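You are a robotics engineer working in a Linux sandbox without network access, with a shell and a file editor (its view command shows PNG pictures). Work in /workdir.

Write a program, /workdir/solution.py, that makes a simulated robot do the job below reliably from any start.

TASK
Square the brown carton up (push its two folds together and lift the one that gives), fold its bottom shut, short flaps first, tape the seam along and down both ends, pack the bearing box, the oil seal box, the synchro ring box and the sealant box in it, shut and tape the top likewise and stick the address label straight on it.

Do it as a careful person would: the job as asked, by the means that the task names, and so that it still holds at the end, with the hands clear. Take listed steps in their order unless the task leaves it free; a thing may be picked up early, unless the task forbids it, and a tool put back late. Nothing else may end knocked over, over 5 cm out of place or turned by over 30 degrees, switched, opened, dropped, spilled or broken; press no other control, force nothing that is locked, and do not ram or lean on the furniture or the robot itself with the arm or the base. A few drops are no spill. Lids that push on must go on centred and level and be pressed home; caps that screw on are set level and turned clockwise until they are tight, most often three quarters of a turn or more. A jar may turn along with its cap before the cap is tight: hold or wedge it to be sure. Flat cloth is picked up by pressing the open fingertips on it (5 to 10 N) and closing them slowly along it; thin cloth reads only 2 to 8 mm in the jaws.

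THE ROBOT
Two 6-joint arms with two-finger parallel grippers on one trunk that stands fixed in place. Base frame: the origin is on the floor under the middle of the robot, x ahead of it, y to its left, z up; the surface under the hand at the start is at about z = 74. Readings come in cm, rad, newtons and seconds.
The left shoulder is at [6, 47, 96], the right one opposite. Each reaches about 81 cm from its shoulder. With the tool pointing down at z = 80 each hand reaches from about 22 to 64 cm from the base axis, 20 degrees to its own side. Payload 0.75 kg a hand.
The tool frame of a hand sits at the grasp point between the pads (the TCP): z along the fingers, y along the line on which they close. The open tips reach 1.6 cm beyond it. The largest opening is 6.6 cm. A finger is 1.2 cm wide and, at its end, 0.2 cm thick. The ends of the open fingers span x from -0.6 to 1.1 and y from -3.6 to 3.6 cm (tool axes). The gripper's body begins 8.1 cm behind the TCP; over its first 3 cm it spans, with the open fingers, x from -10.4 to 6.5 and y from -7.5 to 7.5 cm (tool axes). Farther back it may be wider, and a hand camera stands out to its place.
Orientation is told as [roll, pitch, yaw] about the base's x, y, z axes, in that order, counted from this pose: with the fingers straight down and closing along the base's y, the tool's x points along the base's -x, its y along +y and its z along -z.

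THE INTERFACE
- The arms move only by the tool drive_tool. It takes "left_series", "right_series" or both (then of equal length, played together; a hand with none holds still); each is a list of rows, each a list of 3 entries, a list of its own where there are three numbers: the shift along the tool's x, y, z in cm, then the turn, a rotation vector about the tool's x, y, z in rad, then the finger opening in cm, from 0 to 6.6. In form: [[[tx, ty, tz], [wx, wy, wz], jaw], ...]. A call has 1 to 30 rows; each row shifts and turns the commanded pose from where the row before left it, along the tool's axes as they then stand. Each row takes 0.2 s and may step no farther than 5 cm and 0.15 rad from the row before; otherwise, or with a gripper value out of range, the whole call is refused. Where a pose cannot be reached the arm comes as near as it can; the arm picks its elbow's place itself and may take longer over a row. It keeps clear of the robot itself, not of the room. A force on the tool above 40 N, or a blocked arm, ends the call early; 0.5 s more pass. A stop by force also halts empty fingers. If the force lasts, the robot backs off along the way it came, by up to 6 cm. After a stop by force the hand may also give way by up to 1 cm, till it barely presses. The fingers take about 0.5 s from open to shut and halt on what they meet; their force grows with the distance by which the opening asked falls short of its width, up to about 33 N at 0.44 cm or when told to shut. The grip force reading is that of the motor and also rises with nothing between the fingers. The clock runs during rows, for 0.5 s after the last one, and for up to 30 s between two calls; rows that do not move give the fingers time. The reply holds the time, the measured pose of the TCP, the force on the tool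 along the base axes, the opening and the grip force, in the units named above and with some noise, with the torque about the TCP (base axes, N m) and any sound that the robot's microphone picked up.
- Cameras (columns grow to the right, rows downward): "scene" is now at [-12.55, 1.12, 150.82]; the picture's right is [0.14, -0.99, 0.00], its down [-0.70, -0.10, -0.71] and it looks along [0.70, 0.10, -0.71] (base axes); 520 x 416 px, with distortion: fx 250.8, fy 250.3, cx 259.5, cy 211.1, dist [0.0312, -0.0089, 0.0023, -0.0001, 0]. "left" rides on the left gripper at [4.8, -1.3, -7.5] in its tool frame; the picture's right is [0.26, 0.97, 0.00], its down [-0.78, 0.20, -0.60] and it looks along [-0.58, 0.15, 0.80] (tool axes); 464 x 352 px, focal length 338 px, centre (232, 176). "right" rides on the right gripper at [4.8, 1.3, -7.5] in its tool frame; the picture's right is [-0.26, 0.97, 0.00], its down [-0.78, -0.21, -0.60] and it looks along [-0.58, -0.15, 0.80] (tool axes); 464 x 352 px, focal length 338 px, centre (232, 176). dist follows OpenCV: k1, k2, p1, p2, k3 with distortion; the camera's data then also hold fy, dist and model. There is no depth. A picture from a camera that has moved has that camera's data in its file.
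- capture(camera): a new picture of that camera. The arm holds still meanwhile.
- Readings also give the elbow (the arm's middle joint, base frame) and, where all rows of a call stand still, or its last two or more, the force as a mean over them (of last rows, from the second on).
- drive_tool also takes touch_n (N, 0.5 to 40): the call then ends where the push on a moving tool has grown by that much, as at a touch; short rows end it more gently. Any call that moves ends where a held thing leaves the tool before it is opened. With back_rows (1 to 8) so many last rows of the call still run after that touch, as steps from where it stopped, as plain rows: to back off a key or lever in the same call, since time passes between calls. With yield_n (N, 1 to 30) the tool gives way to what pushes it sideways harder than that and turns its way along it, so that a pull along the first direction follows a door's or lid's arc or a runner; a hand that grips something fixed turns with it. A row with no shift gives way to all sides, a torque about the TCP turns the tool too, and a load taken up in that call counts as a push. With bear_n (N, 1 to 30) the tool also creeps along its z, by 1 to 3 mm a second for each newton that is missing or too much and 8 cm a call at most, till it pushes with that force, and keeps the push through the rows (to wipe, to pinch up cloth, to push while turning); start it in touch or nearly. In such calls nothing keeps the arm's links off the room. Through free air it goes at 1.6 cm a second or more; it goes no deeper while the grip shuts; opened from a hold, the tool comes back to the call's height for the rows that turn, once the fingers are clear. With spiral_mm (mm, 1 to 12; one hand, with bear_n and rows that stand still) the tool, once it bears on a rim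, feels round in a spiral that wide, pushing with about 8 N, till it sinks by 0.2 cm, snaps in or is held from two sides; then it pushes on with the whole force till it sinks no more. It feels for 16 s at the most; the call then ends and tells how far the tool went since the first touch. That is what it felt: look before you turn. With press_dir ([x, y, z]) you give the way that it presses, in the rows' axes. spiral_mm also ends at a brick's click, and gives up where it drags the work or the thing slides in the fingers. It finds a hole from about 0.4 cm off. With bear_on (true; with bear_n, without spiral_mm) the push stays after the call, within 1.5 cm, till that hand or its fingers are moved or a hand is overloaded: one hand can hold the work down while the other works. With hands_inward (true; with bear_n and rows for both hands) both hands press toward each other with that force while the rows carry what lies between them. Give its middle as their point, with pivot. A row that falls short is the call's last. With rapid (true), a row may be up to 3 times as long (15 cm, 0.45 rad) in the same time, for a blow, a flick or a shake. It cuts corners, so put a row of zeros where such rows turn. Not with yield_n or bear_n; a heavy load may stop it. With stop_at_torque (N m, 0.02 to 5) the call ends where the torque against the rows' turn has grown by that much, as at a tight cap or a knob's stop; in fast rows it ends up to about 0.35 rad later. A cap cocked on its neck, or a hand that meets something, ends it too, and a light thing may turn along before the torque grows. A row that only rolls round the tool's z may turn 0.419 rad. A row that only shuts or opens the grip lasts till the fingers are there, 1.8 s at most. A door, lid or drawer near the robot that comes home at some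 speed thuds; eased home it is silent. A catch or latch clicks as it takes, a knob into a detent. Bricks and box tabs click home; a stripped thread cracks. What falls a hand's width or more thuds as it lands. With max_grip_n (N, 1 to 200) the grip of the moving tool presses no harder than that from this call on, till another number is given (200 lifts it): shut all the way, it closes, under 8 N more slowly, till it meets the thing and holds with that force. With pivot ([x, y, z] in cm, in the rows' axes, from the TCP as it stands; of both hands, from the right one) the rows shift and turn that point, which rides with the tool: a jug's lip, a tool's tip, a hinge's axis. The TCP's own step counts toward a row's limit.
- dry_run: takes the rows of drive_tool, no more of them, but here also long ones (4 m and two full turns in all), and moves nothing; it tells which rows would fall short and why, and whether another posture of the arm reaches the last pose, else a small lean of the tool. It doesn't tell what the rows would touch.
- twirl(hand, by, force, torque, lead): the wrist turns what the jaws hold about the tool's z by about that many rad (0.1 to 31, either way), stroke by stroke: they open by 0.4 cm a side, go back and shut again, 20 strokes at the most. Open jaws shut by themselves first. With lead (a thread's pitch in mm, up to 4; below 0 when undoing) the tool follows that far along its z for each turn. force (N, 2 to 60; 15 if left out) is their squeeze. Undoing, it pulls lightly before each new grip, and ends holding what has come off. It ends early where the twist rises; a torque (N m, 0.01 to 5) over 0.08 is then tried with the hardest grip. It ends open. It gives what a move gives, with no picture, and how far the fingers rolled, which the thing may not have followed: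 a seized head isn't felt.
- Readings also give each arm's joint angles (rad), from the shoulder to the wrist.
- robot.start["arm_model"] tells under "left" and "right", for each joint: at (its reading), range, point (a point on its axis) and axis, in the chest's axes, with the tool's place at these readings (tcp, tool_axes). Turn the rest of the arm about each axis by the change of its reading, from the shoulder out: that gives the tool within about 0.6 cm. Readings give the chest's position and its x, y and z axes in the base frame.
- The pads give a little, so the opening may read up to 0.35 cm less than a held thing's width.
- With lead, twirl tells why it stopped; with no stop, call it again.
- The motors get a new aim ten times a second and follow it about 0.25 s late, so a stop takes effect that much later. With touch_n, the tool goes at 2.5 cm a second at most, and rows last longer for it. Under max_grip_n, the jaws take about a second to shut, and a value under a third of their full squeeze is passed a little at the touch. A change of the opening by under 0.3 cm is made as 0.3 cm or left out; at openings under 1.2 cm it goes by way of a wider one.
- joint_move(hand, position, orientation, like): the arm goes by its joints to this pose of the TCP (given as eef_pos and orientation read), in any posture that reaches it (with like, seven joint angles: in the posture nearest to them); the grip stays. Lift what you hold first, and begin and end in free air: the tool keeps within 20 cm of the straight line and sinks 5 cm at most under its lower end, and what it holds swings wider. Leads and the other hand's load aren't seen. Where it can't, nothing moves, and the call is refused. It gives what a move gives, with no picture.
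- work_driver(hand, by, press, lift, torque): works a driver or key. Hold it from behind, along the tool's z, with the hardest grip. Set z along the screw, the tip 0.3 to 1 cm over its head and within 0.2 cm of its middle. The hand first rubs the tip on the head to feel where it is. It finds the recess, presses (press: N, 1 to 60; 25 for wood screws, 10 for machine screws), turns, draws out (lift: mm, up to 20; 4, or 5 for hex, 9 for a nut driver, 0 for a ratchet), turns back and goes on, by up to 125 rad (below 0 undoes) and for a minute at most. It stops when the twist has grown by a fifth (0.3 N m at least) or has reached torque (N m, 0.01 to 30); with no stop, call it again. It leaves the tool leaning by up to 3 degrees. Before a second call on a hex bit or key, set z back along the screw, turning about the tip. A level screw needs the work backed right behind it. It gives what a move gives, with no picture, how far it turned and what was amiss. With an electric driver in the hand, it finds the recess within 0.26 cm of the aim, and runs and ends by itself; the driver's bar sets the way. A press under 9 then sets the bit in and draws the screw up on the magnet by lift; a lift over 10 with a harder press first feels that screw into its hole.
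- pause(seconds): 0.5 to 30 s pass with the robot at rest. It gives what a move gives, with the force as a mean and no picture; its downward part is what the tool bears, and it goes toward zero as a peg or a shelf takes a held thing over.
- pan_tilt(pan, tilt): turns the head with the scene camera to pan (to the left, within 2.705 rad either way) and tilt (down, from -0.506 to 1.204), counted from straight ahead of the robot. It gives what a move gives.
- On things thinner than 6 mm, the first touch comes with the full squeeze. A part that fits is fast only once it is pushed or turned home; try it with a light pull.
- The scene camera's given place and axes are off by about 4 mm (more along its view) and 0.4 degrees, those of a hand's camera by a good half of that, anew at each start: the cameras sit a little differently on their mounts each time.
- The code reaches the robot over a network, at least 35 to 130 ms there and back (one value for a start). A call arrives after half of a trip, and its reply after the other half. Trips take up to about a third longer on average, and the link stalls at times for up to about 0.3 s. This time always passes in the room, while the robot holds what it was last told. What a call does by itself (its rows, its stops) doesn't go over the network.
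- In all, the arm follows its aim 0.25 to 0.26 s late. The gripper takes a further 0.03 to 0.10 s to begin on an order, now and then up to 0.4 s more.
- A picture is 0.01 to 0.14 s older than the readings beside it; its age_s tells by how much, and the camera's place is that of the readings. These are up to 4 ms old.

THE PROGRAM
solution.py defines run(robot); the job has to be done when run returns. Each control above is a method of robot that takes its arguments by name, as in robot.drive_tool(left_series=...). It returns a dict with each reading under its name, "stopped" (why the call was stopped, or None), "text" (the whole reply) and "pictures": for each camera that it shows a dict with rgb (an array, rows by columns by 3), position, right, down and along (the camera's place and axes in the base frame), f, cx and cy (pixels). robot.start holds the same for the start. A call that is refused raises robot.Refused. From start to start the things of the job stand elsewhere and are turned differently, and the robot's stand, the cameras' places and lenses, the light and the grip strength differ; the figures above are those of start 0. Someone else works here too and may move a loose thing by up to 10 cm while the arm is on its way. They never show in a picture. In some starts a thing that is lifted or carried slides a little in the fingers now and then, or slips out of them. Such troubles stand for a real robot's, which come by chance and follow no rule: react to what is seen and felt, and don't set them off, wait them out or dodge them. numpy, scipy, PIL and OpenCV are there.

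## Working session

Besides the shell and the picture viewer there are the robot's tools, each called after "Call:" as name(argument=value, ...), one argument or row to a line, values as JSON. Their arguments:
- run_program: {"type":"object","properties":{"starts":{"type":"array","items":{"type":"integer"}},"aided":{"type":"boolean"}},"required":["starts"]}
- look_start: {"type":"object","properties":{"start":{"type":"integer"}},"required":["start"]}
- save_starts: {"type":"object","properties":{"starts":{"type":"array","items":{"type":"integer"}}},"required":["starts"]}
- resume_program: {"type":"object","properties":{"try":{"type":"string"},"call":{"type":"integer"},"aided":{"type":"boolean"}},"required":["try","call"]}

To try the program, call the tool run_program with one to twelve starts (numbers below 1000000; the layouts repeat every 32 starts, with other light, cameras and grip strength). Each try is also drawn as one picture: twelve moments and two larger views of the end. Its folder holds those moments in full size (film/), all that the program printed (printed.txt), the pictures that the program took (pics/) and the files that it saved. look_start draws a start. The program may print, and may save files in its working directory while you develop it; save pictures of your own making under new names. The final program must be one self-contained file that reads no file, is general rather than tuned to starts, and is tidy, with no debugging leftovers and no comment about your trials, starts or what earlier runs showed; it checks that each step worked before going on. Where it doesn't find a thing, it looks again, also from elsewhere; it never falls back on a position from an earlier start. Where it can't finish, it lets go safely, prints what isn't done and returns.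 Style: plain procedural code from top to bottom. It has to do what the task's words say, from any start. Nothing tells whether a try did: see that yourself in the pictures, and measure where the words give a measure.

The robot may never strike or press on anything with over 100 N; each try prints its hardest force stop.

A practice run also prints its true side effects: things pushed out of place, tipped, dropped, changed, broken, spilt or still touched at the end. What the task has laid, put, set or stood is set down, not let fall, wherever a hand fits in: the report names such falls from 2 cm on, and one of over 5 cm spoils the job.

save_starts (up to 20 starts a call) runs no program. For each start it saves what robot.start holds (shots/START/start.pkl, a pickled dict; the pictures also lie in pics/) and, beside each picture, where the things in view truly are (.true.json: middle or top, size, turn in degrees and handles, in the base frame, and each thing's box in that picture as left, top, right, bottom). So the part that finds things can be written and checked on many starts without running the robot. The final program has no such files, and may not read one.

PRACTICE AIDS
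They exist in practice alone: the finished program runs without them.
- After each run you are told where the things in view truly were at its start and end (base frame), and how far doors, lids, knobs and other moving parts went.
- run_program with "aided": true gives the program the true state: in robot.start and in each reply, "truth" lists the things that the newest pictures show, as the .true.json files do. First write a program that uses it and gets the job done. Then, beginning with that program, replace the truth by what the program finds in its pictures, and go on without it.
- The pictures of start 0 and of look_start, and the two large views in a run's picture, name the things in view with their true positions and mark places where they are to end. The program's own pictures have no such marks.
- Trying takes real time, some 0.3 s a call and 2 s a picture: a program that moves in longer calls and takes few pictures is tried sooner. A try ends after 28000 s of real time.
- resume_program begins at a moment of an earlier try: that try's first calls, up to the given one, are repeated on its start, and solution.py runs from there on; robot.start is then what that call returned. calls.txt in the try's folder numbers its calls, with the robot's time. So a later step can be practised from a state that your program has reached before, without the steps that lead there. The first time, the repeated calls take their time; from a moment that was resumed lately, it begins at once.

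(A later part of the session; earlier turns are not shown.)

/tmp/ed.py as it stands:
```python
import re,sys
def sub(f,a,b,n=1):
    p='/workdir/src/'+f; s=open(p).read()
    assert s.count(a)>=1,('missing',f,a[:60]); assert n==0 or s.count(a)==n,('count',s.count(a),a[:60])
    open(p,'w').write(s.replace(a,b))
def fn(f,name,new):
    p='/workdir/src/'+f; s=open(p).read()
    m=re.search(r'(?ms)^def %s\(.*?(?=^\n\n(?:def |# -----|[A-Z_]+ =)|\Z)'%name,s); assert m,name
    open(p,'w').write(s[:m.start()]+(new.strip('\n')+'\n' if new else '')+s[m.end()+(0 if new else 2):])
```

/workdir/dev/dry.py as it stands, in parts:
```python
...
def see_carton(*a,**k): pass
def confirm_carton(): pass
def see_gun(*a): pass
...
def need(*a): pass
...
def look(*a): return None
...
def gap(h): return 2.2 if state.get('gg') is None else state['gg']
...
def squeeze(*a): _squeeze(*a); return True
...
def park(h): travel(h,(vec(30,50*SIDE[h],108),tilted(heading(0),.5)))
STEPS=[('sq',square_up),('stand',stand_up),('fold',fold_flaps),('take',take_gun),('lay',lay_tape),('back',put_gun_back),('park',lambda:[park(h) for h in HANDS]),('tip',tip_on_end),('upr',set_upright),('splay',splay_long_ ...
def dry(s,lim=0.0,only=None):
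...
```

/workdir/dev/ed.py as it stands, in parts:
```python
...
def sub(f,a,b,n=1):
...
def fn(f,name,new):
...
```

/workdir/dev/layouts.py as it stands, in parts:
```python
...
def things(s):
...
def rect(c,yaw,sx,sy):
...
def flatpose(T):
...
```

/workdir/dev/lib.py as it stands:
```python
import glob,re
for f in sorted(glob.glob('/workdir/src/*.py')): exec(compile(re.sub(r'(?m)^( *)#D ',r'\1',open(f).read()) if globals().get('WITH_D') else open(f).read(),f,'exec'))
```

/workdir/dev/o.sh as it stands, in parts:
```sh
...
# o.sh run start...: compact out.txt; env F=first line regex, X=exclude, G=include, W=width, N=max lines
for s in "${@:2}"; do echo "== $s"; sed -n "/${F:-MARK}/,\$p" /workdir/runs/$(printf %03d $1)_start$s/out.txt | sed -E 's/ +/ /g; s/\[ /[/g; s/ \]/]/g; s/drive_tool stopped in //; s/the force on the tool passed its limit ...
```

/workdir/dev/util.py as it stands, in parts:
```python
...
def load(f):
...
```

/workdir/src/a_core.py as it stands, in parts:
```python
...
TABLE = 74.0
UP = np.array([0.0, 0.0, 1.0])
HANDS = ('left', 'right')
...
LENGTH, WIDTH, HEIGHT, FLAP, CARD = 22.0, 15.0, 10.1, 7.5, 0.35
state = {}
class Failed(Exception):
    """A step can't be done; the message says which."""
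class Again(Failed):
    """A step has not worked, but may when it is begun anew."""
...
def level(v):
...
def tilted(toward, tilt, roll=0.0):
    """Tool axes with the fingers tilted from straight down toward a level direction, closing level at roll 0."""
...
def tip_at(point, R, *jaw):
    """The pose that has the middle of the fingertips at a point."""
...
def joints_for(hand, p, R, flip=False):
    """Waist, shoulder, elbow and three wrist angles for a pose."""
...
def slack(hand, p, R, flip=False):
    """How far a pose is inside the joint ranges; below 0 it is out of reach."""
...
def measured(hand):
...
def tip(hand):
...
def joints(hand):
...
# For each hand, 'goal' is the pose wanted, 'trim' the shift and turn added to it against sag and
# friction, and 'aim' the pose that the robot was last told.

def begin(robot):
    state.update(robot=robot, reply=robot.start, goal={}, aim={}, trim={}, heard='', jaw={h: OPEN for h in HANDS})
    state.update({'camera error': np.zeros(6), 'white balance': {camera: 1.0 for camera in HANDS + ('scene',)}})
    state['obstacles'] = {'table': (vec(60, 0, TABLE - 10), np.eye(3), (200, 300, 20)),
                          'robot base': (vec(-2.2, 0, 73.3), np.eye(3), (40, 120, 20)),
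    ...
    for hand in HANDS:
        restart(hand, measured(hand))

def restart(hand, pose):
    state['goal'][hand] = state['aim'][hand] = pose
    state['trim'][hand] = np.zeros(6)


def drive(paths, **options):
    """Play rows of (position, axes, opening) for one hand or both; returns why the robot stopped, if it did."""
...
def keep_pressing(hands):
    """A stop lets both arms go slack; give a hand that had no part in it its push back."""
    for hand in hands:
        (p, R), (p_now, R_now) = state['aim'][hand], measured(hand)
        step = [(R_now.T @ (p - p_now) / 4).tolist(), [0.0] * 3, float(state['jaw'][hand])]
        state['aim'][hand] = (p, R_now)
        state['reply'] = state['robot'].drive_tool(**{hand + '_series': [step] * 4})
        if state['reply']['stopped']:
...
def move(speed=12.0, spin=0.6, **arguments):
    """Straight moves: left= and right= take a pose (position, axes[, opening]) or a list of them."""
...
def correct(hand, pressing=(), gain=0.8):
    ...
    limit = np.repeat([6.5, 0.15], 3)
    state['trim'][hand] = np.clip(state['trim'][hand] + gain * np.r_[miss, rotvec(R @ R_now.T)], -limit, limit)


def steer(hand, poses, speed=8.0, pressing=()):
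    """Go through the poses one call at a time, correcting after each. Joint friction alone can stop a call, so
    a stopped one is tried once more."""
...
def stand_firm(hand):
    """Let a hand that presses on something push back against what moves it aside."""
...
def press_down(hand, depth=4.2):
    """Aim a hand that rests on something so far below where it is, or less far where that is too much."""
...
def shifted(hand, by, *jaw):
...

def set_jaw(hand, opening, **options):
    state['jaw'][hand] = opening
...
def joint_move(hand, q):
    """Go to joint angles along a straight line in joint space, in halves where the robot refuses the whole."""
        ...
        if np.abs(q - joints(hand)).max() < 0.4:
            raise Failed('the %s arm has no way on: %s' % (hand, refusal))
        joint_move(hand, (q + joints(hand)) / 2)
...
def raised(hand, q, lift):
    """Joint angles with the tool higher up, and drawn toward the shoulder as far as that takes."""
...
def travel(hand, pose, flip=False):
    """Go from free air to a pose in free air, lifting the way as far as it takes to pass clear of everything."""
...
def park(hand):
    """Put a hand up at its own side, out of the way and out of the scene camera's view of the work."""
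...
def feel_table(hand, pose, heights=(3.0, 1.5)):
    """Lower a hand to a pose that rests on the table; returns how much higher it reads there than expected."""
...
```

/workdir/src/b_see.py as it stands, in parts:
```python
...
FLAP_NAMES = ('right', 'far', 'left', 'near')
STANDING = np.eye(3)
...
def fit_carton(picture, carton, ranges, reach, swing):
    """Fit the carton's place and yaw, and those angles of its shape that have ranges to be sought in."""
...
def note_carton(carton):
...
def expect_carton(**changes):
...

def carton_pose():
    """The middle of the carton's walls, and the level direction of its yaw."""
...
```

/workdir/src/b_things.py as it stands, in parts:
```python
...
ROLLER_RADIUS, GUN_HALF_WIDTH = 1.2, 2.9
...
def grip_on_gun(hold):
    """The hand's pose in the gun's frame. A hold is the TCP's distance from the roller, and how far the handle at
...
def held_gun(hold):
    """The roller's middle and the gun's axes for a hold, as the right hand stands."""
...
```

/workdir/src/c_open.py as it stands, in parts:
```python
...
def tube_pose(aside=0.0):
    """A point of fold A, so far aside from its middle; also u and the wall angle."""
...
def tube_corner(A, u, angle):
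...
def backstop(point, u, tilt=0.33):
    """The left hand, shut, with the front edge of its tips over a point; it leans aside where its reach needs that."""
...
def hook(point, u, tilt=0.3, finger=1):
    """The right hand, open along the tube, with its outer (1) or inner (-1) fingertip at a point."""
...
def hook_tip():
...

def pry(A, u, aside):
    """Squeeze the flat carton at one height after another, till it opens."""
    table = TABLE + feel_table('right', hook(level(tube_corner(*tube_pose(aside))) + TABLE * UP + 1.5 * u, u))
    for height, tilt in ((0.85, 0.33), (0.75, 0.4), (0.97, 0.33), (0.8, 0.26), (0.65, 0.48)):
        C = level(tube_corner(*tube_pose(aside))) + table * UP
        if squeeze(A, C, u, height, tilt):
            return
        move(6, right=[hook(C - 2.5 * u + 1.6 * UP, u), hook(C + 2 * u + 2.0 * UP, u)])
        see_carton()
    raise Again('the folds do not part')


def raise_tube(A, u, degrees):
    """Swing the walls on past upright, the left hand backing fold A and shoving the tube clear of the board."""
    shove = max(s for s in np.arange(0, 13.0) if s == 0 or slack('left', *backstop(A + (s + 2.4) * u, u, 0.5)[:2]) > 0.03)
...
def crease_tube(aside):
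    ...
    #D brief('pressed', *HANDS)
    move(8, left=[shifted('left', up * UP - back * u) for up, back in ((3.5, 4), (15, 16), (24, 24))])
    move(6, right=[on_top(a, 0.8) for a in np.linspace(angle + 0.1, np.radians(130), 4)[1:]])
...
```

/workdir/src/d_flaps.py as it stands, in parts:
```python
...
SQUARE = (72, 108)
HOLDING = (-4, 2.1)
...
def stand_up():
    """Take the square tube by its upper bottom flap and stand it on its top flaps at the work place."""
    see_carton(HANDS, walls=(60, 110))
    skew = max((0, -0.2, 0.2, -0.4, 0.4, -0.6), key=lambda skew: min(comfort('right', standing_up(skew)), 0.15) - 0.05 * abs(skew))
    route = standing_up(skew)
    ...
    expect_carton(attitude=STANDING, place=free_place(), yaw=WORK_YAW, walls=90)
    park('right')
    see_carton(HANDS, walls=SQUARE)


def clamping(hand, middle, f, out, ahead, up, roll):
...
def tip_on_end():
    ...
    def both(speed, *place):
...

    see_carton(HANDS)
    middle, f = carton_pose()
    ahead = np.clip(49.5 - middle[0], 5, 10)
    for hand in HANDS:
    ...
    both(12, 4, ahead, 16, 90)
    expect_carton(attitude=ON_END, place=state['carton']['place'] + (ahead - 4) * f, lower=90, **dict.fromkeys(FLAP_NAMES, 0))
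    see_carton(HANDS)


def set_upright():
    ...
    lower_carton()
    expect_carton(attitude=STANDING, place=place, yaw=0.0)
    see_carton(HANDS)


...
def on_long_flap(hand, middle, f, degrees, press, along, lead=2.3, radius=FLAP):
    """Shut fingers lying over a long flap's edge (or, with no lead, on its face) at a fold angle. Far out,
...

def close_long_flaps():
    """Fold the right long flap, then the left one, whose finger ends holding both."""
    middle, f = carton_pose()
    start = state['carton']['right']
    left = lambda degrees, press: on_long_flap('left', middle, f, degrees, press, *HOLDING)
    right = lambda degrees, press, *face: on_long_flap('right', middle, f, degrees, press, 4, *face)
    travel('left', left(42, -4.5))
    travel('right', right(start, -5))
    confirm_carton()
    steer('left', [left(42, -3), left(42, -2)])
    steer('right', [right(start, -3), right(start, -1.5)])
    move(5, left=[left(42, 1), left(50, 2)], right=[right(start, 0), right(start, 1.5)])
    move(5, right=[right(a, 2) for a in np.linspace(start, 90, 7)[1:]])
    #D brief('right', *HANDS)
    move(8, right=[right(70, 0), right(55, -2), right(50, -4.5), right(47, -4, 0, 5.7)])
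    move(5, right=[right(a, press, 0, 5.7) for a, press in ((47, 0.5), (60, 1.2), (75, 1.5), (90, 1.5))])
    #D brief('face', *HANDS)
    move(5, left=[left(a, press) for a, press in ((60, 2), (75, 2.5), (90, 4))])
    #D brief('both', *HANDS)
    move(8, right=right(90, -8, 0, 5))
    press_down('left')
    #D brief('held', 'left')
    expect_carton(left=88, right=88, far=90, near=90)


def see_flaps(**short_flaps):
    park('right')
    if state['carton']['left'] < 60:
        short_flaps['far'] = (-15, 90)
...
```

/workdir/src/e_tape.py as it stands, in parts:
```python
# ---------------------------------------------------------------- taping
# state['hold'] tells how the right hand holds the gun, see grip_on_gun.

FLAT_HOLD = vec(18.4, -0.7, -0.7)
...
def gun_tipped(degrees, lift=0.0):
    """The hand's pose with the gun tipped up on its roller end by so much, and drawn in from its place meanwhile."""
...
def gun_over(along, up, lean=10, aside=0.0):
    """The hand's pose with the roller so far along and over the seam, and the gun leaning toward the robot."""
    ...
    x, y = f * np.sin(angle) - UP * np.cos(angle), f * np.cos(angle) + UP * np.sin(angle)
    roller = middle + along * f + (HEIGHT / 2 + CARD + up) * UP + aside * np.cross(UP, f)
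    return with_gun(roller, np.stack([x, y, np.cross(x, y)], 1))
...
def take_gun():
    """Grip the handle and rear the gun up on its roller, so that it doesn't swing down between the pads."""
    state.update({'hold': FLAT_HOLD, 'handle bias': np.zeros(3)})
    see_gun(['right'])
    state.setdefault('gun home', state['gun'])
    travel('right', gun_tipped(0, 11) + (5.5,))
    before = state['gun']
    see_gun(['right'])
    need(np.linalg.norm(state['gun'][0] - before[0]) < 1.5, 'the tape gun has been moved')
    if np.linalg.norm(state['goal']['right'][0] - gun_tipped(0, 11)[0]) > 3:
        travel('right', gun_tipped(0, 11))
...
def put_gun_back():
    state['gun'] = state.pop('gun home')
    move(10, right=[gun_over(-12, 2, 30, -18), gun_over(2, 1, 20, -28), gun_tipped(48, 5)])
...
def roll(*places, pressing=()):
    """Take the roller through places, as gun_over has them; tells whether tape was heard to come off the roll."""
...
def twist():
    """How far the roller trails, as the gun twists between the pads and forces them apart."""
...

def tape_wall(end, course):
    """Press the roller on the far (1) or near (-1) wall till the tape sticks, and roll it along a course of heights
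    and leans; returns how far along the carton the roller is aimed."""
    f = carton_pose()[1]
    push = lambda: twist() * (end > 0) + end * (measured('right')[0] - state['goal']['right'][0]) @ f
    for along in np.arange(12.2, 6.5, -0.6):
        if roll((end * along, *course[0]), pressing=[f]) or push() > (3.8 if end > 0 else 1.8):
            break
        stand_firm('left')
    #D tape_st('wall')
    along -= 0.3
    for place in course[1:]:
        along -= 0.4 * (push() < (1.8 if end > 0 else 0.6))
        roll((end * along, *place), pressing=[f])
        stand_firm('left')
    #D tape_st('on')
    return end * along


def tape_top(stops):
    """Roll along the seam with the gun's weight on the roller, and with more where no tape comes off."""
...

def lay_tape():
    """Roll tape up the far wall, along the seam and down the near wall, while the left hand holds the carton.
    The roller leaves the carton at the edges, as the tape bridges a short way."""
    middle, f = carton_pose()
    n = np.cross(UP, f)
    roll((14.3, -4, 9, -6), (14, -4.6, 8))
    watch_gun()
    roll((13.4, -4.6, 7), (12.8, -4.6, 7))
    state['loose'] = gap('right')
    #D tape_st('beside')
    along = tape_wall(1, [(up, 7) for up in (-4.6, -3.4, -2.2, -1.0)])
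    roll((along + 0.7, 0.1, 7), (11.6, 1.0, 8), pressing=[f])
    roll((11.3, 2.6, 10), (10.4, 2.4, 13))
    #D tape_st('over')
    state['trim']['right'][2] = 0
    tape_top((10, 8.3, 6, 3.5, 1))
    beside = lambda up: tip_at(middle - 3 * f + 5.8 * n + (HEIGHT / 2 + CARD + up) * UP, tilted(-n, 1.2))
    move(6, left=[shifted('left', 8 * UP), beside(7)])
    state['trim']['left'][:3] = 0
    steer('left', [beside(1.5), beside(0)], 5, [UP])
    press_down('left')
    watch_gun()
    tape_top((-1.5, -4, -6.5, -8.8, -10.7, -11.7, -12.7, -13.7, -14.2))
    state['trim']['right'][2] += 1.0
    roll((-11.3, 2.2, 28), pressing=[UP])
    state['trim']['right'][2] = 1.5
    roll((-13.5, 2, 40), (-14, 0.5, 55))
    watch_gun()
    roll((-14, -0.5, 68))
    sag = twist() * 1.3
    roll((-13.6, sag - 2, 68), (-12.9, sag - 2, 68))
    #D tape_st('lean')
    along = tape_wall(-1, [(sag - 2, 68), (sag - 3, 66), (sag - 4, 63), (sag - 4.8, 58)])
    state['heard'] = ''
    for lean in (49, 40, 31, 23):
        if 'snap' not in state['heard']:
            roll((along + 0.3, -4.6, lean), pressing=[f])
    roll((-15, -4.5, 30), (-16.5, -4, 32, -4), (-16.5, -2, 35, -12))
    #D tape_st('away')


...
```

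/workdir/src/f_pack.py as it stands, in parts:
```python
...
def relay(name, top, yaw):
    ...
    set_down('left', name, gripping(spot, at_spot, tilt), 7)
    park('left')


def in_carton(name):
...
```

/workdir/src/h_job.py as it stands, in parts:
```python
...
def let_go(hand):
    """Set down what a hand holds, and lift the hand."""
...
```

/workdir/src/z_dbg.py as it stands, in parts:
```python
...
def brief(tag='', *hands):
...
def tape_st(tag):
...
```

```bash
cd /workdir; cat dev/ed.py; cat > /tmp/edit.py <<'E'
exec(open('/workdir/dev/ed.py').read())
# --- core
sub('a_core', """    state['trim'][hand] = np.zeros(6)

""", """    state['trim'][hand] = np.zeros(6)
    state['sag'][hand] = 0.0

""")
sub('a_core', "goal={}, aim={}, trim={}, heard=''", "goal={}, aim={}, trim={}, sag={}, heard=''")
sub('a_core', "# friction, and 'aim' the pose that the robot was last told.", "# friction, 'sag' the part of that which it needs in free air, and 'aim' the pose that the robot was last told.")
sub('a_core', "step = [(R_now.T @ (p - p_now) / 4).tolist()", "step = [(R_now.T @ (p - state['sag'][hand] * UP - p_now) / 4).tolist()")
sub('a_core', """-limit, limit)

""", """-limit, limit)
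    if not pressing:
        state['sag'][hand] = np.clip(state['trim'][hand][2], 0, 1.3)

""")
sub('a_core', "raise Failed('the %s arm has no way on: %s' % (hand, refusal))", "raise Again('the %s arm has no way on: %s' % (hand, refusal))")
sub('a_core', '''def set_jaw(hand''', '''def withdraw(hand, *shifts):
    """Take a hand away through shifts from where it is; where the arm can't go straight, by its joints."""
    p, R = state['goal'][hand]
    if move(8, **{hand: [(p + shift, R) for shift in shifts]}):
        for shift in shifts:
            if (p + shift)[2] > measured(hand)[0][2] + 1:
                joint_move(hand, raised(hand, joints_for(hand, p + shift, R, joints(hand)[4] < 0), 0))


def set_jaw(hand''')
# --- opening
fn('c_open', 'squeeze', '''def squeeze(C, u, height):
    """Push the folds together, with the edge of each fingertip as high as its crease, and lift the right fold.
    Tells whether the walls have parted, which brings the folds closer."""
    up = height + 0.3
    for _ in range(6):
        move(5, right=[hook(C + out * u + up * UP, u) for out in (2.2, -0.9)])
        miss = (hook_tip() - C)[2] - height
        #D print('   touch', ((hook_tip() - C) @ u).round(2), ((hook_tip() - C)[2]).round(2))
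        if abs(miss) < 0.09:
            break
        up -= 0.85 * miss
    spans, backing = [], tip('left')
    for lift, push in ((0.0, 3.5), (1.0, 5.0), (2.5, 5.0), (4.5, 5.0), (7.8, 4.5)):
        pose = hook(C + ((hook_tip() - C) @ u - push) * u + (up + lift) * UP, u)
        if move(3, right=pose):
            move(3, right=pose)
        spans.append(np.linalg.norm(hook_tip() - tip('left')))
        #D brief('  lift %.1f span %.2f left %.1f' % (lift, spans[-1], (backing - tip('left')) @ u))
        if spans[0] < LENGTH + WIDTH - 2 or spans[0] - spans[-1] > 1 + 0.3 * lift or (backing - tip('left')) @ u > 3.5:
            return False
    return spans[-2] - spans[-1] > 0.35
''')
fn('c_open', 'pry', '''def pry(A, u, aside):
    """Squeeze the flat carton at one height after another, till it opens."""
    table = TABLE + feel_table('right', hook(level(tube_corner(*tube_pose(aside))) + TABLE * UP + 1.5 * u, u))
    for tries, (height, tilt) in enumerate(((0.85, 0.33), (0.75, 0.4), (0.97, 0.33), (0.8, 0.26), (0.65, 0.48))):
        move(6, left=backstop(A - 0.35 * UP, u, tilt))
        press_down('left', 0.5 + 0.3 * min(tries, 2))
        if tries:
            see_carton()
        C = level(tube_corner(*tube_pose(aside))) + table * UP
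        if squeeze(C, u, height):
            return
        move(6, right=[hook(C - 2.5 * u + 1.6 * UP, u), hook(C + 2 * u + 2.0 * UP, u)])
    raise Again('the folds do not part')
''')
sub('c_open', "move(8, left=[shifted('left', up * UP - back * u) for up, back in ((3.5, 4), (15, 16), (24, 24))])",
    "withdraw('left', *(up * UP - back * u for up, back in ((3.5, 4), (15, 16), (24, 24))))")
sub('c_open', """    see_carton(HANDS, walls=(60, 110))
""", """    park('left')
    see_carton(HANDS, walls=(60, 110))
""") if False else None
sub('d_flaps', "x", "x") if False else None
E
python3 /tmp/edit.py; grep -n "walls=(60, 110)" src/*.py
```

```text
import re,sys
def sub(f,a,b,n=1):
    p='/workdir/src/'+f.replace('.py','')+'.py'; s=open(p).read()
    assert s.count(a)>=1,('missing',f,a[:60]); assert n==0 or s.count(a)==n,('count',s.count(a),a[:60])
    open(p,'w').write(s.replace(a,b))
def fn(f,name,new):
    p='/workdir/src/'+f.replace('.py','')+'.py'; s=open(p).read()
    m=re.search(r'(?ms)^def %s\(.*?(?=^\n\n(?:def |# -----|[A-Z_]+ =)|\Z)'%name,s); assert m,name
    open(p,'w').write(s[:m.start()]+(new.strip('\n')+'\n' if new else '')+s[m.end()+(0 if new else 2):])
src/d_flaps.py:59:    see_carton(HANDS, walls=(60, 110))
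```

```bash
cd /workdir; grep -h "STOP" runs/09[01]_start*/out.txt | sed -E 's/drive_tool stopped in //; s/the force on the tool passed its limit at//; s/\(the readings.*//' | cut -c1-80 | tr '\n' ';' | cut -c1-1800; echo; grep -n "STOP" runs/091_start2/out.txt | cut -c1-12 | tr '\n' ' '; echo; python3 /tmp/j2.py 091_start7 147 153 lr | cut -d'|' -f2- | cut -c1-150
```

```text
#96 STOP row 2 (right hand):  42 N ;#98 STOP row 12 (right hand):  40 N ;#96 STOP row 3 (right hand):  40 N ;#117 STOP row 5 (right hand):  46 N ;#166 STOP row 3 (left hand):  40 N ;#229 STOP row 2 (right hand): the arm was blocked; the commanded pose is now the;#231 STOP row 12 (right hand): the arm was blocked; the commanded pose is now th;#234 STOP row 6 (right hand): the arm was blocked; the commanded pose is now the;#323 STOP row 3 (right hand):  42 N ;#325 STOP row 12 (right hand):  40 N ;#328 STOP row 6 (right hand):  46 N ;#330 STOP row 6 (right hand):  42 N ;#332 STOP row 6 (right hand):  40 N ;#91 STOP row 3 (right hand):  41 N ;#273 STOP row 5 (right hand):  40 N ;#275 STOP row 15 (right hand):  40 N ;#279 STOP row 3 (right hand):  46 N ;#325 STOP row 5 (right hand):  42 N ;#327 STOP row 15 (right hand):  40 N ;#331 STOP row 3 (right hand):  43 N ;#54 STOP row 3 (right hand):  40 N ;#98 STOP row 3 (right hand):  40 N ;#101 STOP row 2 (right hand):  40 N ;#103 STOP row 13 (right hand):  40 N ;#25 STOP row 1 (right hand):  41 N ;#86 STOP row 2 (right hand):  41 N ;#88 STOP row 12 (right hand):  40 N ;#139 STOP row 2 (right hand):  43 N ;#515 STOP row 2 (right hand):  40 N ;#517 STOP row 9 (right hand):  40 N ;#520 STOP row 5 (right hand):  40 N ;#545 STOP row 5 (left hand): the arm was blocked; the commanded pose is now the ;#547 STOP row 19 (left hand): the arm was blocked; the commanded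 pose is now the;#557 STOP row 2 (left hand): the arm was blocked (hand on something outside); th;#558 STOP row 4 (left hand):  53 N ;#575 STOP row 5 (left hand): the arm was blocked; the commanded pose is now the ;#53 STOP row 5 (right hand):  40 N ;#25 STOP row 1 (right hand):  45 N ;#150 STOP row 17 (right hand):  40 N ;

164:#515 STO 165:#517 STO 166:#520 STO 171:#545 STO 172:#547 STO 174:#557 STO 175:#558 STO 187:#575 STO 
 L [35. -9.3 99.3] lag [-0. -0. -1.3] F [4 -5 1] | R [43.4 -14.9 102.] lag [0. -0.1 -0.3] F [1 -1 3]
 L [35. -9.3 99.3] lag [-0. -0. -1.3] F [4 -4 0] | R [43.3 -14.8 100.7] lag [-0. -0.1 -0.3] F [0 0 3]
 L [34.9 -10. 96.2] lag [-0.1 0. -0.] F [-2 3 6] | R [43.5 -14.1 100.2] lag [0.1 0.5 2.1] F [0 1 21]
 L [35.5 -9.7 95.9] lag [0.5 0.3 -0.3] F [-1 1 1] | R [43.3 -6.3 96.6] lag [0.4 -0.1 6.1] F [4 2 1]
 L [35.5 -9.8 95.9] lag [0.5 0.3 -0.3] F [3 0 1] | R [43.3 -6.4 96.6] lag [0. -0. 0.] F [2 0 0]
 L [34.8 -10.2 96.] lag [-0.2 -0.2 -0.2] F [1 -2 0] | R [43.2 -12.2 99.9] lag [0. 0.1 -0.5] F [8 5 -2]
 L [34.8 -10.2 96.1] lag [-0.2 -0.2 -0.1] F [1 -1 -1] | R [43.4 -10.2 93.4] lag [0.3 0.3 2.3] F [-1 -1 14]
```

```bash
cd /workdir; sed -n '155,190p' runs/091_start2/out.txt | sed -E 's/ +/ /g; s/drive_tool stopped in //; s/\(the readings.*//' | cut -c1-150; python3 - <<'E'
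import pickle,numpy as np
exec(open('/workdir/dev/vis.py').read())
d=pickle.load(open('/workdir/runs/091_start2/log.pkl','rb'))
for c in d['calls']:
    if 503<=c[0]<=523 and 'right_eef_pos' in c[4]:
        o=c[4]; state['reply']=o
        g=[t for t in o.get('truth',[]) if t['name']=='red tape gun']
        print(c[0],c[1][:5],tip('right').round(1),'lag',(measured('right')[0]-c[2]['right'][0]).round(1),np.round(o['right_contact_force']),o['right_finger_gap'],joints('right').round(1),g and (g[0]['centre'],g[0].get('tilt')))
E
```

```text
tape seam 1.00 near 0.00
Once more, as the tape does not reach down the near end
#488 SAW [ 44.7 -10.4] yaw 6 share 0.39 | c [ 45.1 -10.5 86.6] yaw -175 up 0/-90 th 89 bB90 fB90 rB90
 handle [18.21 -0.79 1.99 0.03 0.1 ] miss 2.6
 handle [18.3 -0.82 2.14 0.01 0.18] miss 2.6
hold [17.98 -0.96 1.84] share 0.35 bias [0.32 0.14 0.31]
#509 hover nom [ 14.6 -14. -1.8] true [ 13.6 -13.2 -2. ] tz 1.7 2.18 [ 45. -11.2 86.6] yaw -175 up 0/-90 
 handle [17.95 -0.96 1.49 0.02 0.11] miss 2.3
#514 beside nom [13.6 -0.5 -7.1] true [13.1 1.1 -7.8] tz 4.7 2.19 [ 45. -11.2 86.6] yaw -175 up 0/-90 14,-5 13,-5
#515 STOP row 2 (right hand): the force on the tool passed its limit at 40 N 
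#517 STOP row 9 (right hand): the force on the tool passed its limit at 40 N 
#520 STOP row 5 (right hand): the force on the tool passed its limit at 40 N 
#530 wall nom [ 9.4 0. -4.6] true [12.1 2.9 -5.4] tz 1.8 2.43 [ 44.5 -11.1 86.6] yaw -174 up -0/-90 12,-5 12,-5 11,-5 10,-5 10,-5 9,-5 9,-5 8,-5
#533 on nom [ 9. -0. -1.1] true [12.2 3. -1.9] tz 2.2 2.47 [ 44.5 -11.1 86.6] yaw -174 up -0/-90 8,-3 8,-2 8,-1
#537 over nom [10.7 -0.1 2.4] true [9.3 3.9 1.3] tz 0.1 2.19 [ 44.5 -10.9 86.6] yaw -174 up -0/-90 12,1 10,2
#542 top nom [ 2.5 -1.6 -0.7] true [4. 8.7 0.2] tz -2.0 2.28 [ 44.5 -11.6 86.6] yaw -174 up 0/-90 10,1 8,1 6,1 4,1 1,1
#545 STOP row 5 (left hand): the arm was blocked; the commanded pose is now the measured one
#547 STOP row 19 (left hand): the arm was blocked; the commanded pose is now the measured one
 handle [ 18.52 -2.84 -11.78 0.49 -1.18] miss 12.2
#557 STOP row 2 (left hand): the arm was blocked (hand on something outside); the commanded pose is now the m
#558 STOP row 4 (left hand): the force on the tool passed its limit at 53 N 
#562 top nom [-14. 0. -0.2] true [-8.7 9.8 1.2] tz -2.0 2.79 [ 39.9 -14.2 89.5] yaw -175 up -19/-71 -2,1 -4,1 -6,1 -9,1 -11,1 -12,1 -13,1 -14,1 -14,1
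 handle [17.76 -0.73 10.17 -0.18 -0.35] miss 2.6
#567 OUT OF REACH ['right hand out of reach, approached as far as the arm can: row 5 (row 5: joint 4 at its end (1 is at the shoulder); short by 0.9 c
#568 OUT OF REACH ['right hand out of reach, approached as far as the arm can: row 1 (row 1: joint 4 at its end (1 is at the shoulder); short by 0.4 c
#569 OUT OF REACH ['right hand out of reach, approached as far as the arm can: row 1 (row 1: joint 4 at its end (1 is at the shoulder); short by 0.6 c
#570 OUT OF REACH ['right hand out of reach, approached as far as the arm can: row 1 (row 1: joint 4 at its end (1 is at the shoulder); short by 0.4 c
#571 OUT OF REACH ['right hand out of reach, approached as far as the arm can: row 1 (row 1: joint 4 at its end (1 is at the shoulder); short by 0.5 c
#572 OUT OF REACH ['right hand out of reach, approached as far as the arm can: row 1 (row 1: joint 4 at its end (1 is at the shoulder); short by 0.4 c
#572 lean nom [-14.3 5.2 3.3] true [-8.9 5.4 3.9] tz 0.0 2.58 [ 45.7 -13.5 86.6] yaw -173 up -0/-90 -11,2 -14,0 -14,-0 -13,2
#573 OUT OF REACH ['right hand out of reach, approached as far as the arm can: row 1 (row 1: joint 4 at its end (1 is at the shoulder); short by 0.6 c
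#574 OUT OF REACH ['right hand out of reach, approached as far as the arm can: row 1 (row 1: joint 4 at its end (1 is at the shoulder); short by 0.3 c
#575 STOP row 5 (left hand): the arm was blocked; the commanded pose is now the measured one
#576 OUT OF REACH ['right hand out of reach, approached as far as the arm can: row 4 (row 4: joint 4 at its end (1 is at the shoulder); short by 0.4 c
#577 OUT OF REACH ['right hand out of reach, approached as far as the arm can: row 1 (row 1: joint 4 at its end (1 is at the shoulder); short by 0.6 c
#578 OUT OF REACH ['right hand out of reach, approached as far as the arm can: row 1 (row 1: joint 4 at its end (1 is at the shoulder); short by 0.3 c
503 drive [ 40.2 -48.8  91.2] lag [-0.1 -0.1 -0.5] [-3.  1. -1.] 2.18 [-0.4  0.6  1.5  0.6  2.  -0. ] ([45.3, -48.8, 89.7], 71)
505 drive [ 42.9 -48.9  95. ] lag [-0.3  0.1 -1.8] [-1.  1. -8.] 2.18 [-0.4  0.6  1.4  0.8  2.   0.2] ([47.5, -50.0, 92.9], 77)
506 drive [ 56.  -31.2 110.1] lag [-0.1 -0.  -1.8] [-11.   1.  -5.] 2.18 [-0.1  0.6  1.1  1.4  1.7  1.2] ([58.6, -33.5, 106.5], 92)
507 drive [ 60.5 -20.4 108.3] lag [-0.   0.2 -1.8] [-17.  -1.  -7.] 2.18 [0.1 0.8 0.8 1.4 1.5 1.4] ([63.0, -22.7, 104.6], 92)
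510 drive [ 59.9 -12.8 105.8] lag [ 0.1 -0.  -2.1] [-15.  -3.  -5.] 2.18 [0.2 0.9 0.8 1.4 1.4 1.4] ([62.5, -15.1, 102.0], 92)
511 drive [ 59.4  -6.8 105.5] lag [ 0.2 -0.2 -2. ] [-17.  -6.  -6.] 2.18 [0.3 1.  0.6 1.4 1.3 1.5] ([61.9, -9.1, 101.6], 92)
513 drive [ 59.5  -6.7 104.3] lag [ 0.7 -0.5 -2.8] [12.  3. -3.] 2.18 [0.3 1.  0.6 1.4 1.3 1.4] ([62.0, -9.0, 100.4], 93)
514 drive [ 59.3  -6.8 102.6] lag [ 1.5 -0.7 -5.2] [ 29.  10. -10.] 2.19 [0.3 1.  0.7 1.5 1.3 1.4] ([61.8, -9.0, 98.7], 95)
515 drive [ 59.2  -7.  101.9] lag [ 2.8 -1.1 -7.9] [-17.  -7.  -4.] 2.19 [0.3 1.  0.7 1.4 1.3 1.4] ([61.8, -9.1, 98.0], 96)
516 drive [ 59.3  -7.  101.9] lag [ 0.  0. -0.] [-1. -1. -2.] 2.18 [0.3 1.  0.7 1.4 1.3 1.4] ([61.7, -9.1, 97.9], 96)
517 drive [ 59.   -7.  101.2] lag [ 2.6 -1.1 -8.6] [-2. -1. -2.] 2.18 [0.3 0.9 0.8 1.4 1.3 1.4] ([61.5, -9.2, 97.3], 96)
518 drive [ 59.   -7.  101.1] lag [-0.  -0.  -0.1] [ 5.  2. -2.] 2.18 [0.3 0.9 0.8 1.4 1.3 1.4] ([61.5, -9.2, 97.1], 96)
519 drive [ 59.   -7.  101.1] lag [-0.  -0.  -0.1] [ 4.  1. -1.] 2.18 [0.3 0.9 0.8 1.4 1.3 1.4] ([61.5, -9.2, 97.1], 96)
520 drive [58.9 -7.5 99.5] lag [ 1.7 -0.9 -5.5] [-16.  -4.  -4.] 2.18 [0.3 0.9 0.8 1.4 1.3 1.3] ([61.3, -9.5, 95.5], 97)
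521 drive [58.9 -7.5 99.5] lag [ 0. -0.  0.] [-11.  -4.  -3.] 2.18 [0.3 0.9 0.8 1.4 1.3 1.3] ([61.3, -9.6, 95.5], 97)
522 drive [ 58.2  -7.4 102.7] lag [ 1.  -0.8 -2.4] [15.  4. -8.] 2.18 [0.3 0.9 0.8 1.5 1.3 1.3] ([60.8, -9.3, 98.7], 98)
523 drive [ 58.2  -7.4 102.8] lag [ 1.  -0.8 -2.4] [15.  4. -9.] 2.18 [0.3 0.9 0.8 1.5 1.3 1.3] ([60.8, -9.3, 98.8], 98)
```

```bash
cd /workdir; cat > /tmp/edit.py <<'E'
exec(open('/workdir/dev/ed.py').read())
sub('d_flaps', """    see_carton(HANDS, walls=(60, 110))
""", """    park('left')
    see_carton(HANDS, walls=(60, 110))
    lying = state['carton']
""")
sub('d_flaps', """    park('right')
    see_carton(HANDS, walls=SQUARE)
""", """    park('right')
    confirm_attitude(lying)
    see_carton(HANDS, walls=SQUARE)
""")
sub('b_see', '''def carton_pose():''', '''def confirm_attitude(before):
    """See that the carton has been turned as expected, and has not stayed as it was before."""
    picture = look()
    now, then = (fit_carton(picture, carton, {}, 11.0, 0.45) for carton in (state['carton'], before))
    #D print('attitude %.2f was %.2f' % (now['share'], then['share']))
    if then['share'] > max(now['share'], 0.27):
        note_carton(then)
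        raise Again('the carton has slipped')


def carton_pose():''')
sub('d_flaps', """    see_carton(HANDS)
    middle, f = carton_pose()
    ahead = np.clip""", """    see_carton(HANDS)
    (middle, f), standing = carton_pose(), state['carton']
    ahead = np.clip""")
sub('d_flaps', """**dict.fromkeys(FLAP_NAMES, 0))
""", """**dict.fromkeys(FLAP_NAMES, 0))
    confirm_attitude(standing)
""")
sub('d_flaps', """    see_carton(HANDS)
    middle, f = carton_pose()
    n, place =""", """    see_carton(HANDS)
    (middle, f), on_end = carton_pose(), state['carton']
    n, place =""")
sub('d_flaps', """    expect_carton(attitude=STANDING, place=place, yaw=0.0)
""", """    expect_carton(attitude=STANDING, place=place, yaw=0.0)
    confirm_attitude(on_end)
""")
fn('d_flaps', 'close_long_flaps', '''def close_long_flaps():
    """Fold the right long flap while the left hand steadies the carton by the other, just clear of its way. Then
    fold the left one, whose finger ends holding both."""
    middle, f = carton_pose()
    start, ajar = state['carton']['right'], np.clip(state['carton']['left'], 30, 46)
    steadying = lambda degrees, press: on_long_flap('left', middle, f, degrees, press, HOLDING[0], 1.0)
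    left = lambda degrees, press: on_long_flap('left', middle, f, degrees, press, *HOLDING)
    right = lambda degrees, press, *face: on_long_flap('right', middle, f, degrees, press, 4, *face)
    travel('left', steadying(ajar, -4.5))
    travel('right', right(start, -5))
    confirm_carton()
    steer('left', [steadying(ajar, -3), steadying(ajar, -2)])
    steer('right', [right(start, -3), right(start, -1.5)])
    move(5, left=[steadying(ajar, 0), steadying(ajar + 4, 0.9)], right=[right(start, 0), right(start, 1.5)])
    #D brief('steady', *HANDS)
    move(5, right=[right(a, 2, 2.0) for a in np.linspace(start, 90, 7)[1:]])
    #D brief('right', *HANDS)
    move(8, right=[right(70, 0, 2.0), right(55, -2, 2.0), right(50, -4.5), right(47, -4, 0, 5.7)])
    move(5, right=[right(a, press, 0, 5.7) for a, press in ((47, 0.5), (60, 1.2), (75, 1.5), (90, 1.5))])
    #D brief('face', *HANDS)
    steer('left', [steadying(ajar, -2.5), left(ajar, -2)])
    move(5, left=[left(a, press) for a, press in ((ajar, 1), (50, 2), (60, 2), (75, 2.5), (90, 4))])
    #D brief('both', *HANDS)
    move(8, right=right(90, -8, 0, 5))
    press_down('left')
    #D brief('held', 'left')
    expect_carton(left=88, right=88, far=90, near=90)
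''')
sub('h_job', """            for hand in hands:
                let_go(hand)
""", """            for hand in hands:
                let_go(hand)
            for hand in hands:
                park(hand)
""")
# --- taping
sub('e_tape', "# state['hold'] tells how the right hand holds the gun, see grip_on_gun.",
    "# state['hold'] tells how the right hand holds the gun, see grip_on_gun, and state['roller error'] how far\n# the roller has been felt to lie ahead of where that puts it.")
sub('e_tape', "roller = middle + along * f + (HEIGHT / 2 + CARD + up) * UP + aside * np.cross(UP, f)",
    "roller = middle + along * f + (HEIGHT / 2 + CARD + up) * UP + aside * np.cross(UP, f) - state['roller error'] * y")
sub('e_tape', """    state.update({'hold': FLAT_HOLD, 'handle bias': np.zeros(3)})
    see_gun(['right'])
    state.setdefault('gun home', state['gun'])
    travel('right', gun_tipped(0, 11) + (5.5,))
    before = state['gun']
    see_gun(['right'])
    need(np.linalg.norm(state['gun'][0] - before[0]) < 1.5, 'the tape gun has been moved')
""", """    state.update({'hold': FLAT_HOLD, 'handle bias': np.zeros(3), 'roller error': 0.0})
    see_gun(['right'])
    travel('right', gun_tipped(0, 11) + (5.5,))
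    before = state['gun']
    see_gun(['right'])
    need(np.linalg.norm(state['gun'][0] - before[0]) < 1.5, 'the tape gun has been moved')
    if np.linalg.norm(state['gun'][0] - state.setdefault('gun home', state['gun'])[0]) > 3.5:
        state['gun home'] = state['gun']
""")
sub('e_tape', "state['gun'] = state.pop('gun home')", "state['gun'] = state['gun home']")
fn('e_tape', 'tape_wall', '''def tape_wall(end, course):
    """Press the roller on the far (1) or near (-1) wall till the tape sticks, and roll it along a course of heights
    and leans. Returns how far along the carton the roller is aimed, and how far it seemed to be at the touch."""
    middle, f = carton_pose()
    push = lambda: twist() * (end > 0) + end * (measured('right')[0] - state['goal']['right'][0]) @ f
    for along in np.arange(12.2, 6.5, -0.6):
        if roll((end * along, *course[0]), pressing=[f]) or push() > (3.8 if end > 0 else 1.8):
            break
        stand_firm('left')
    touch = (held_gun(state['hold'])[0] - middle) @ f + twist()
    #D tape_st('wall')
    along -= 0.3
    for place in course[1:]:
        along -= 0.4 * (push() < (1.8 if end > 0 else 0.6))
        roll((end * along, *place), pressing=[f])
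        stand_firm('left')
    #D tape_st('on')
    return end * along, touch
''')
fn('e_tape', 'lay_tape', '''def lay_tape():
    """Roll tape up the far wall, along the seam and down the near wall, while the left hand holds the carton.
    The roller leaves the carton at the edges, as the tape bridges a short way."""
    middle, f = carton_pose()
    n = np.cross(UP, f)
    roll((14.3, -4, 9, -6), (14, -4.6, 8), (13.4, -4.6, 7), (12.8, -4.6, 7))
    state['loose'] = gap('right')
    #D tape_st('beside')
    along, touch = tape_wall(1, [(up, 7) for up in (-4.6, -3.4, -2.2, -1.0)])
    roll((along + 0.7, 0.1, 7), pressing=[f])
    state['roller error'] = np.clip(LENGTH / 2 + ROLLER_RADIUS + 0.15 - touch, -1.5, 1.5)
    #D print('roller error %.1f' % state['roller error'])
    roll((12.2, 1.0, 8), pressing=[f])
    roll((11.5, 2.6, 10), (9.6, 2.4, 13))
    #D tape_st('over')
    state['trim']['right'][2] = 0
    tape_top((9.3, 7.6, 5.5, 3.3, 1))
    beside = lambda up: tip_at(middle - 3 * f + 5.8 * n + (HEIGHT / 2 + CARD + up) * UP, tilted(-n, 1.2))
    move(6, left=[shifted('left', 8 * UP), beside(7)])
    state['trim']['left'][:3] = 0
    steer('left', [beside(3), beside(1.5)], 5)
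    steer('left', [beside(0)], 5, [UP])
    press_down('left', 2.8)
    stand_firm('left')
    tape_top((-1.3, -3.7, -6.1, -8.4, -10.2, -11.2, -12.2, -13.2, -14.0))
    state['trim']['right'][2] += 1.0
    roll((-11.3, 2.2, 28), pressing=[UP])
    state['trim']['right'][2] = 1.5
    lean = next((lean for lean in (68, 65, 62, 59) if slack('right', *gun_over(-12, -2, lean)) > 0.06), 56)
    roll((-13.5, 2, 40), (-14, 0.5, 52), (-14, -0.5, lean))
    sag = twist() * 1.3
    roll((-13.6, sag - 2, lean), (-12.9, sag - 2, lean))
    #D tape_st('lean %d' % lean)
    along, _ = tape_wall(-1, [(sag - down, min(lean, most)) for down, most in ((2, 68), (3, 66), (4, 63), (4.8, 58))])
    state['heard'] = ''
    for lean in (49, 40, 31, 23):
        if 'snap' not in state['heard']:
            roll((along + 0.3, -4.6, lean), pressing=[f])
    roll((-15, -4.5, 30), (-16.5, -4, 32, -4), (-16.5, -2, 35, -12))
    #D tape_st('away')
''')
E
python3 /tmp/edit.py; sed -n 1,60p dev/dry.py
```

```text
# kinematic dry run of the whole job on the 32 layouts, with ideal sight
import sys; sys.path.insert(0,'/workdir/dev')
exec(open('/workdir/dev/fake.py').read().split('def brief')[0])
from layouts import things, flatpose
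def setup(s):
    r=Fake(); begin(r); T=things(s); A,a=flatpose(T); u=heading(a); A=np.r_[A,TABLE]
    state.pop('gun home',None)
    c=dict.fromkeys(FLAP_NAMES+('lower',),0.0); c.update(walls=2.0,attitude=LYING,place=A+18.5*u,yaw=a); note_carton(c)
    g=T.get('red tape gun') or {'centre':(45,c['place'][1]-30,76.9),'yaw':0}
    G=turn(UP,np.radians(g['yaw'])); roller=vec(*g['centre'])+G@vec(14.15,-5.05,0); state['gun']=(roller,G)
    state['obstacles']['gun'] = (roller + G @ vec(-7.4, 5.1, 0), G, (17.2, 12.6, 2 * GUN_HALF_WIDTH))
    state['obstacles']['handle'] = (roller + G @ HANDLE.mean((0, 1)), G, np.ptp(HANDLE, axis=(0, 1)))
    bx={n:(vec(*T[n]['centre'])+BOXES[n][1][2]/2*UP,np.radians(T[n]['yaw'])) for n in BOXES if n in T}
    b=T.get('order board') or {'centre':np.mean([v[0] for v in bx.values()],0),'yaw':T['bearing box']['yaw']-4}
    state['obstacles']['board']=(vec(*b['centre'][:2],76),turn(UP,np.radians(b['yaw'])),(20,26,4))
    l=T.get('address label') or {'centre':(63,b['centre'][1]-5,81.5),'yaw':-90}; al=heading(np.radians(l['yaw']+90))
    state['label']=(vec(*l['centre']),al)
    state['obstacles']['feeder']=(vec(*l['centre'])+2.6*al-3.75*UP,turn(UP,bearing(al)),FEEDER)
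    state['bx']=bx
    return r
def see_carton(*a,**k): pass
def confirm_carton(): pass
def see_gun(*a): pass
def see_label(): pass
def watch_gun(): pass
def check_tape(): pass
def seam_taped(p): return 0
def need(*a): pass
def feel_table(hand,pose,heights=0): move(**{hand:pose}); return 0.0
def see_held_gun(h): return h,1
def see_handle(h): return h
def see_box(n): return state['bx'].get(n) or list(state['bx'].values())[0]
def loose_box(*a): return 1
def look(*a): return None
def in_carton(n): return True
def see_box_closely(h,n,top,yaw): return top,yaw
def find_label(p,z,reg,yaw=0): return vec(reg[0],reg[1],z),heading(yaw)
def seek(w,f,*a): return f(None)
def gap(h): return 2.2 if state.get('gg') is None else state['gg']
_squeeze=squeeze
def squeeze(*a): _squeeze(*a); return True
_relay=relay
def relay(n,top,yaw):
    sp=relay_spot(); _relay(n,top,yaw); state['bx'][n]=(sp+BOXES[n][1][2]*UP,bearing(state['goal']['left'][1][:,0])*0+0.3)
_raise=raise_tube
def raise_tube(A,u,d): _raise(A,u,d)
_jm=joint_move
def joint_move(h,q):
    q0=joints(h); c=clearance(h,q0+(q-q0)*np.linspace(0.15,0.85,12)[:,None]).min(); state['clr']=min(state.get('clr',9),c); _jm(h,q)
def park(h): travel(h,(vec(30,50*SIDE[h],108),tilted(heading(0),.5)))
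STEPS=[('sq',square_up),('stand',stand_up),('fold',fold_flaps),('take',take_gun),('lay',lay_tape),('back',put_gun_back),('park',lambda:[park(h) for h in HANDS]),('tip',tip_on_end),('upr',set_upright),('splay',splay_long_flaps)]+[('p%d'%i,lambda n=n:pack(n)) for i,n in enumerate(BOXES)]+[('fold2',fold_flaps),('park',lambda:[park(h) for h in HANDS]),('label',put_label_on),('press',press_label)]
def dry(s,lim=0.0,only=None):
    r=setup(s); out=[]
    for name,fn in STEPS:
        r.worst={}; state['clr']=9
        try: fn()
        except Failed as e: out.append('%s FAIL %s'%(name,e))
        if only and name not in only: continue
        for h,w in r.worst.items():
            if w[0]<lim: out.append('%s:%s %s%.2f'%(name,h[0],w[1],w[0]))
```

```bash
cd /workdir; python3 - <<'E'
import sys; sys.path.insert(0,'dev')
from layouts import *
for s in range(32):
    T=things(s); A,a=flatpose(T); u=np.array([np.cos(a),np.sin(a)])
    b=T.get('order board'); g=T.get('red tape gun'); l=T.get('address label')
    bx=[tuple(int(round(v)) for v in T[n]['centre'][:2]) for n in ('bearing box','oil seal box','synchro ring box','sealant box') if n in T]
    ym=b and rect(np.array(b['centre']),b['yaw'],20,26)[:,1].min().round()
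    if s in (6,9,23,26,28) or (ym is not None and ym<4): print(s,'c',(A+18.5*u).round(),'%.0f'%np.degrees(a),'B',b and (np.round(b['centre'][:2]),b['yaw']),'ymin',ym,'G',g and (np.round(g['centre'][:2]),g['yaw']),'lab',l and (np.round(l['centre'][:2]),l['yaw']),bx)
    else: print(s,ym,end='; ')
E
sed -n 60,80p dev/dry.py; head -20 dev/plans.py
```

```text
0 11.0; 1 13.0; 2 6.0; 3 8.0; 4 9.0; 5 5.0; 6 c [ 46. -33.] -78 B None ymin None G None lab (array([ 63., -11.]), -92.0) [(52, 5), (48, -4), (38, 9), (36, 0)]
7 9.0; 8 12.0; 9 c [ 42. -35.] -90 B (array([38.,  4.]), 178.0) ymin -9.0 G None lab (array([63., -7.]), -90.0) [(33, 13), (43, 12), (33, -1), (42, -1)]
10 6.0; 11 15.0; 12 4.0; 13 8.0; 14 9.0; 15 12.0; 16 5.0; 17 6.0; 18 c [ 39. -27.] -94 B (array([41., 12.]), 159.0) ymin -4.0 G None lab (array([63.,  5.]), -109.0) [(40, 22), (49, 18), (35, 9), (44, 6)]
19 c [ 36. -21.] -102 B (array([41., 15.]), -8.0) ymin 1.0 G None lab (array([59.,  8.]), -87.0) [(45, 6), (35, 8), (47, 20), (37, 20)]
20 6.0; 21 9.0; 22 7.0; 23 c [ 39. -37.] -104 B (array([42.,  3.]), 114.0) ymin -11.0 G None lab (array([ 65., -10.]), -86.0) [(48, 11), (51, 2), (35, 6), (39, -3)]
24 8.0; 25 6.0; 26 c [ 38. -34.] -85 B (array([39.,  8.]), -90.0) ymin -2.0 G None lab (array([60., -7.]), -83.0) [(30, 3), (31, 13), (44, 3), (44, 13)]
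27 c [ 43. -20.] -54 B (array([42., 14.]), -103.0) ymin 2.0 G None lab (array([62., 13.]), -96.0) [(32, 12), (35, 21), (46, 8), (48, 18)]
28 c [ 44. -36.] -65 B (array([41.,  5.]), 130.0) ymin -11.0 G (array([ 43., -63.]), -1.0) lab (array([ 65., -12.]), -84.0) [(44, 14), (50, 6), (34, 5), (40, -2)]
29 8.0; 30 5.0; 31 8.0;             if w[0]<lim: out.append('%s:%s %s%.2f'%(name,h[0],w[1],w[0]))
        if state['clr']<0.5: out.append('%s:clr%.1f'%(name,state['clr']))
    return out
if __name__=='__main__':
    for s in (list(map(int,sys.argv[1:])) or range(32)): print(s,*dry(s),sep=' | ',flush=True)
import pickle,sys,numpy as np,cv2
exec(open('/workdir/dev/cam.py').read())
ims=[]
for s in map(int,sys.argv[1:]):
    st=pickle.load(open('/workdir/shots/%d/start.pkl'%s,'rb'))
    im,_=plan_view(st['pictures']['scene'],74.5,(15,80,-72,48),0.33)
    im=np.ascontiguousarray(im[::-1,::-1,::-1]); cv2.putText(im,str(s),(3,15),0,.6,(255,0,255),2)
    cv2.circle(im,(int((48-47)/.33),int((80-6)/.33)),int(72/.33),(0,255,0),1); ims.append(im)
while len(ims)%4: ims.append(ims[0]*0)
cv2.imwrite('/workdir/pics/a.png',np.vstack([np.hstack(ims[i:i+4]) for i in range(0,len(ims),4)]))
```

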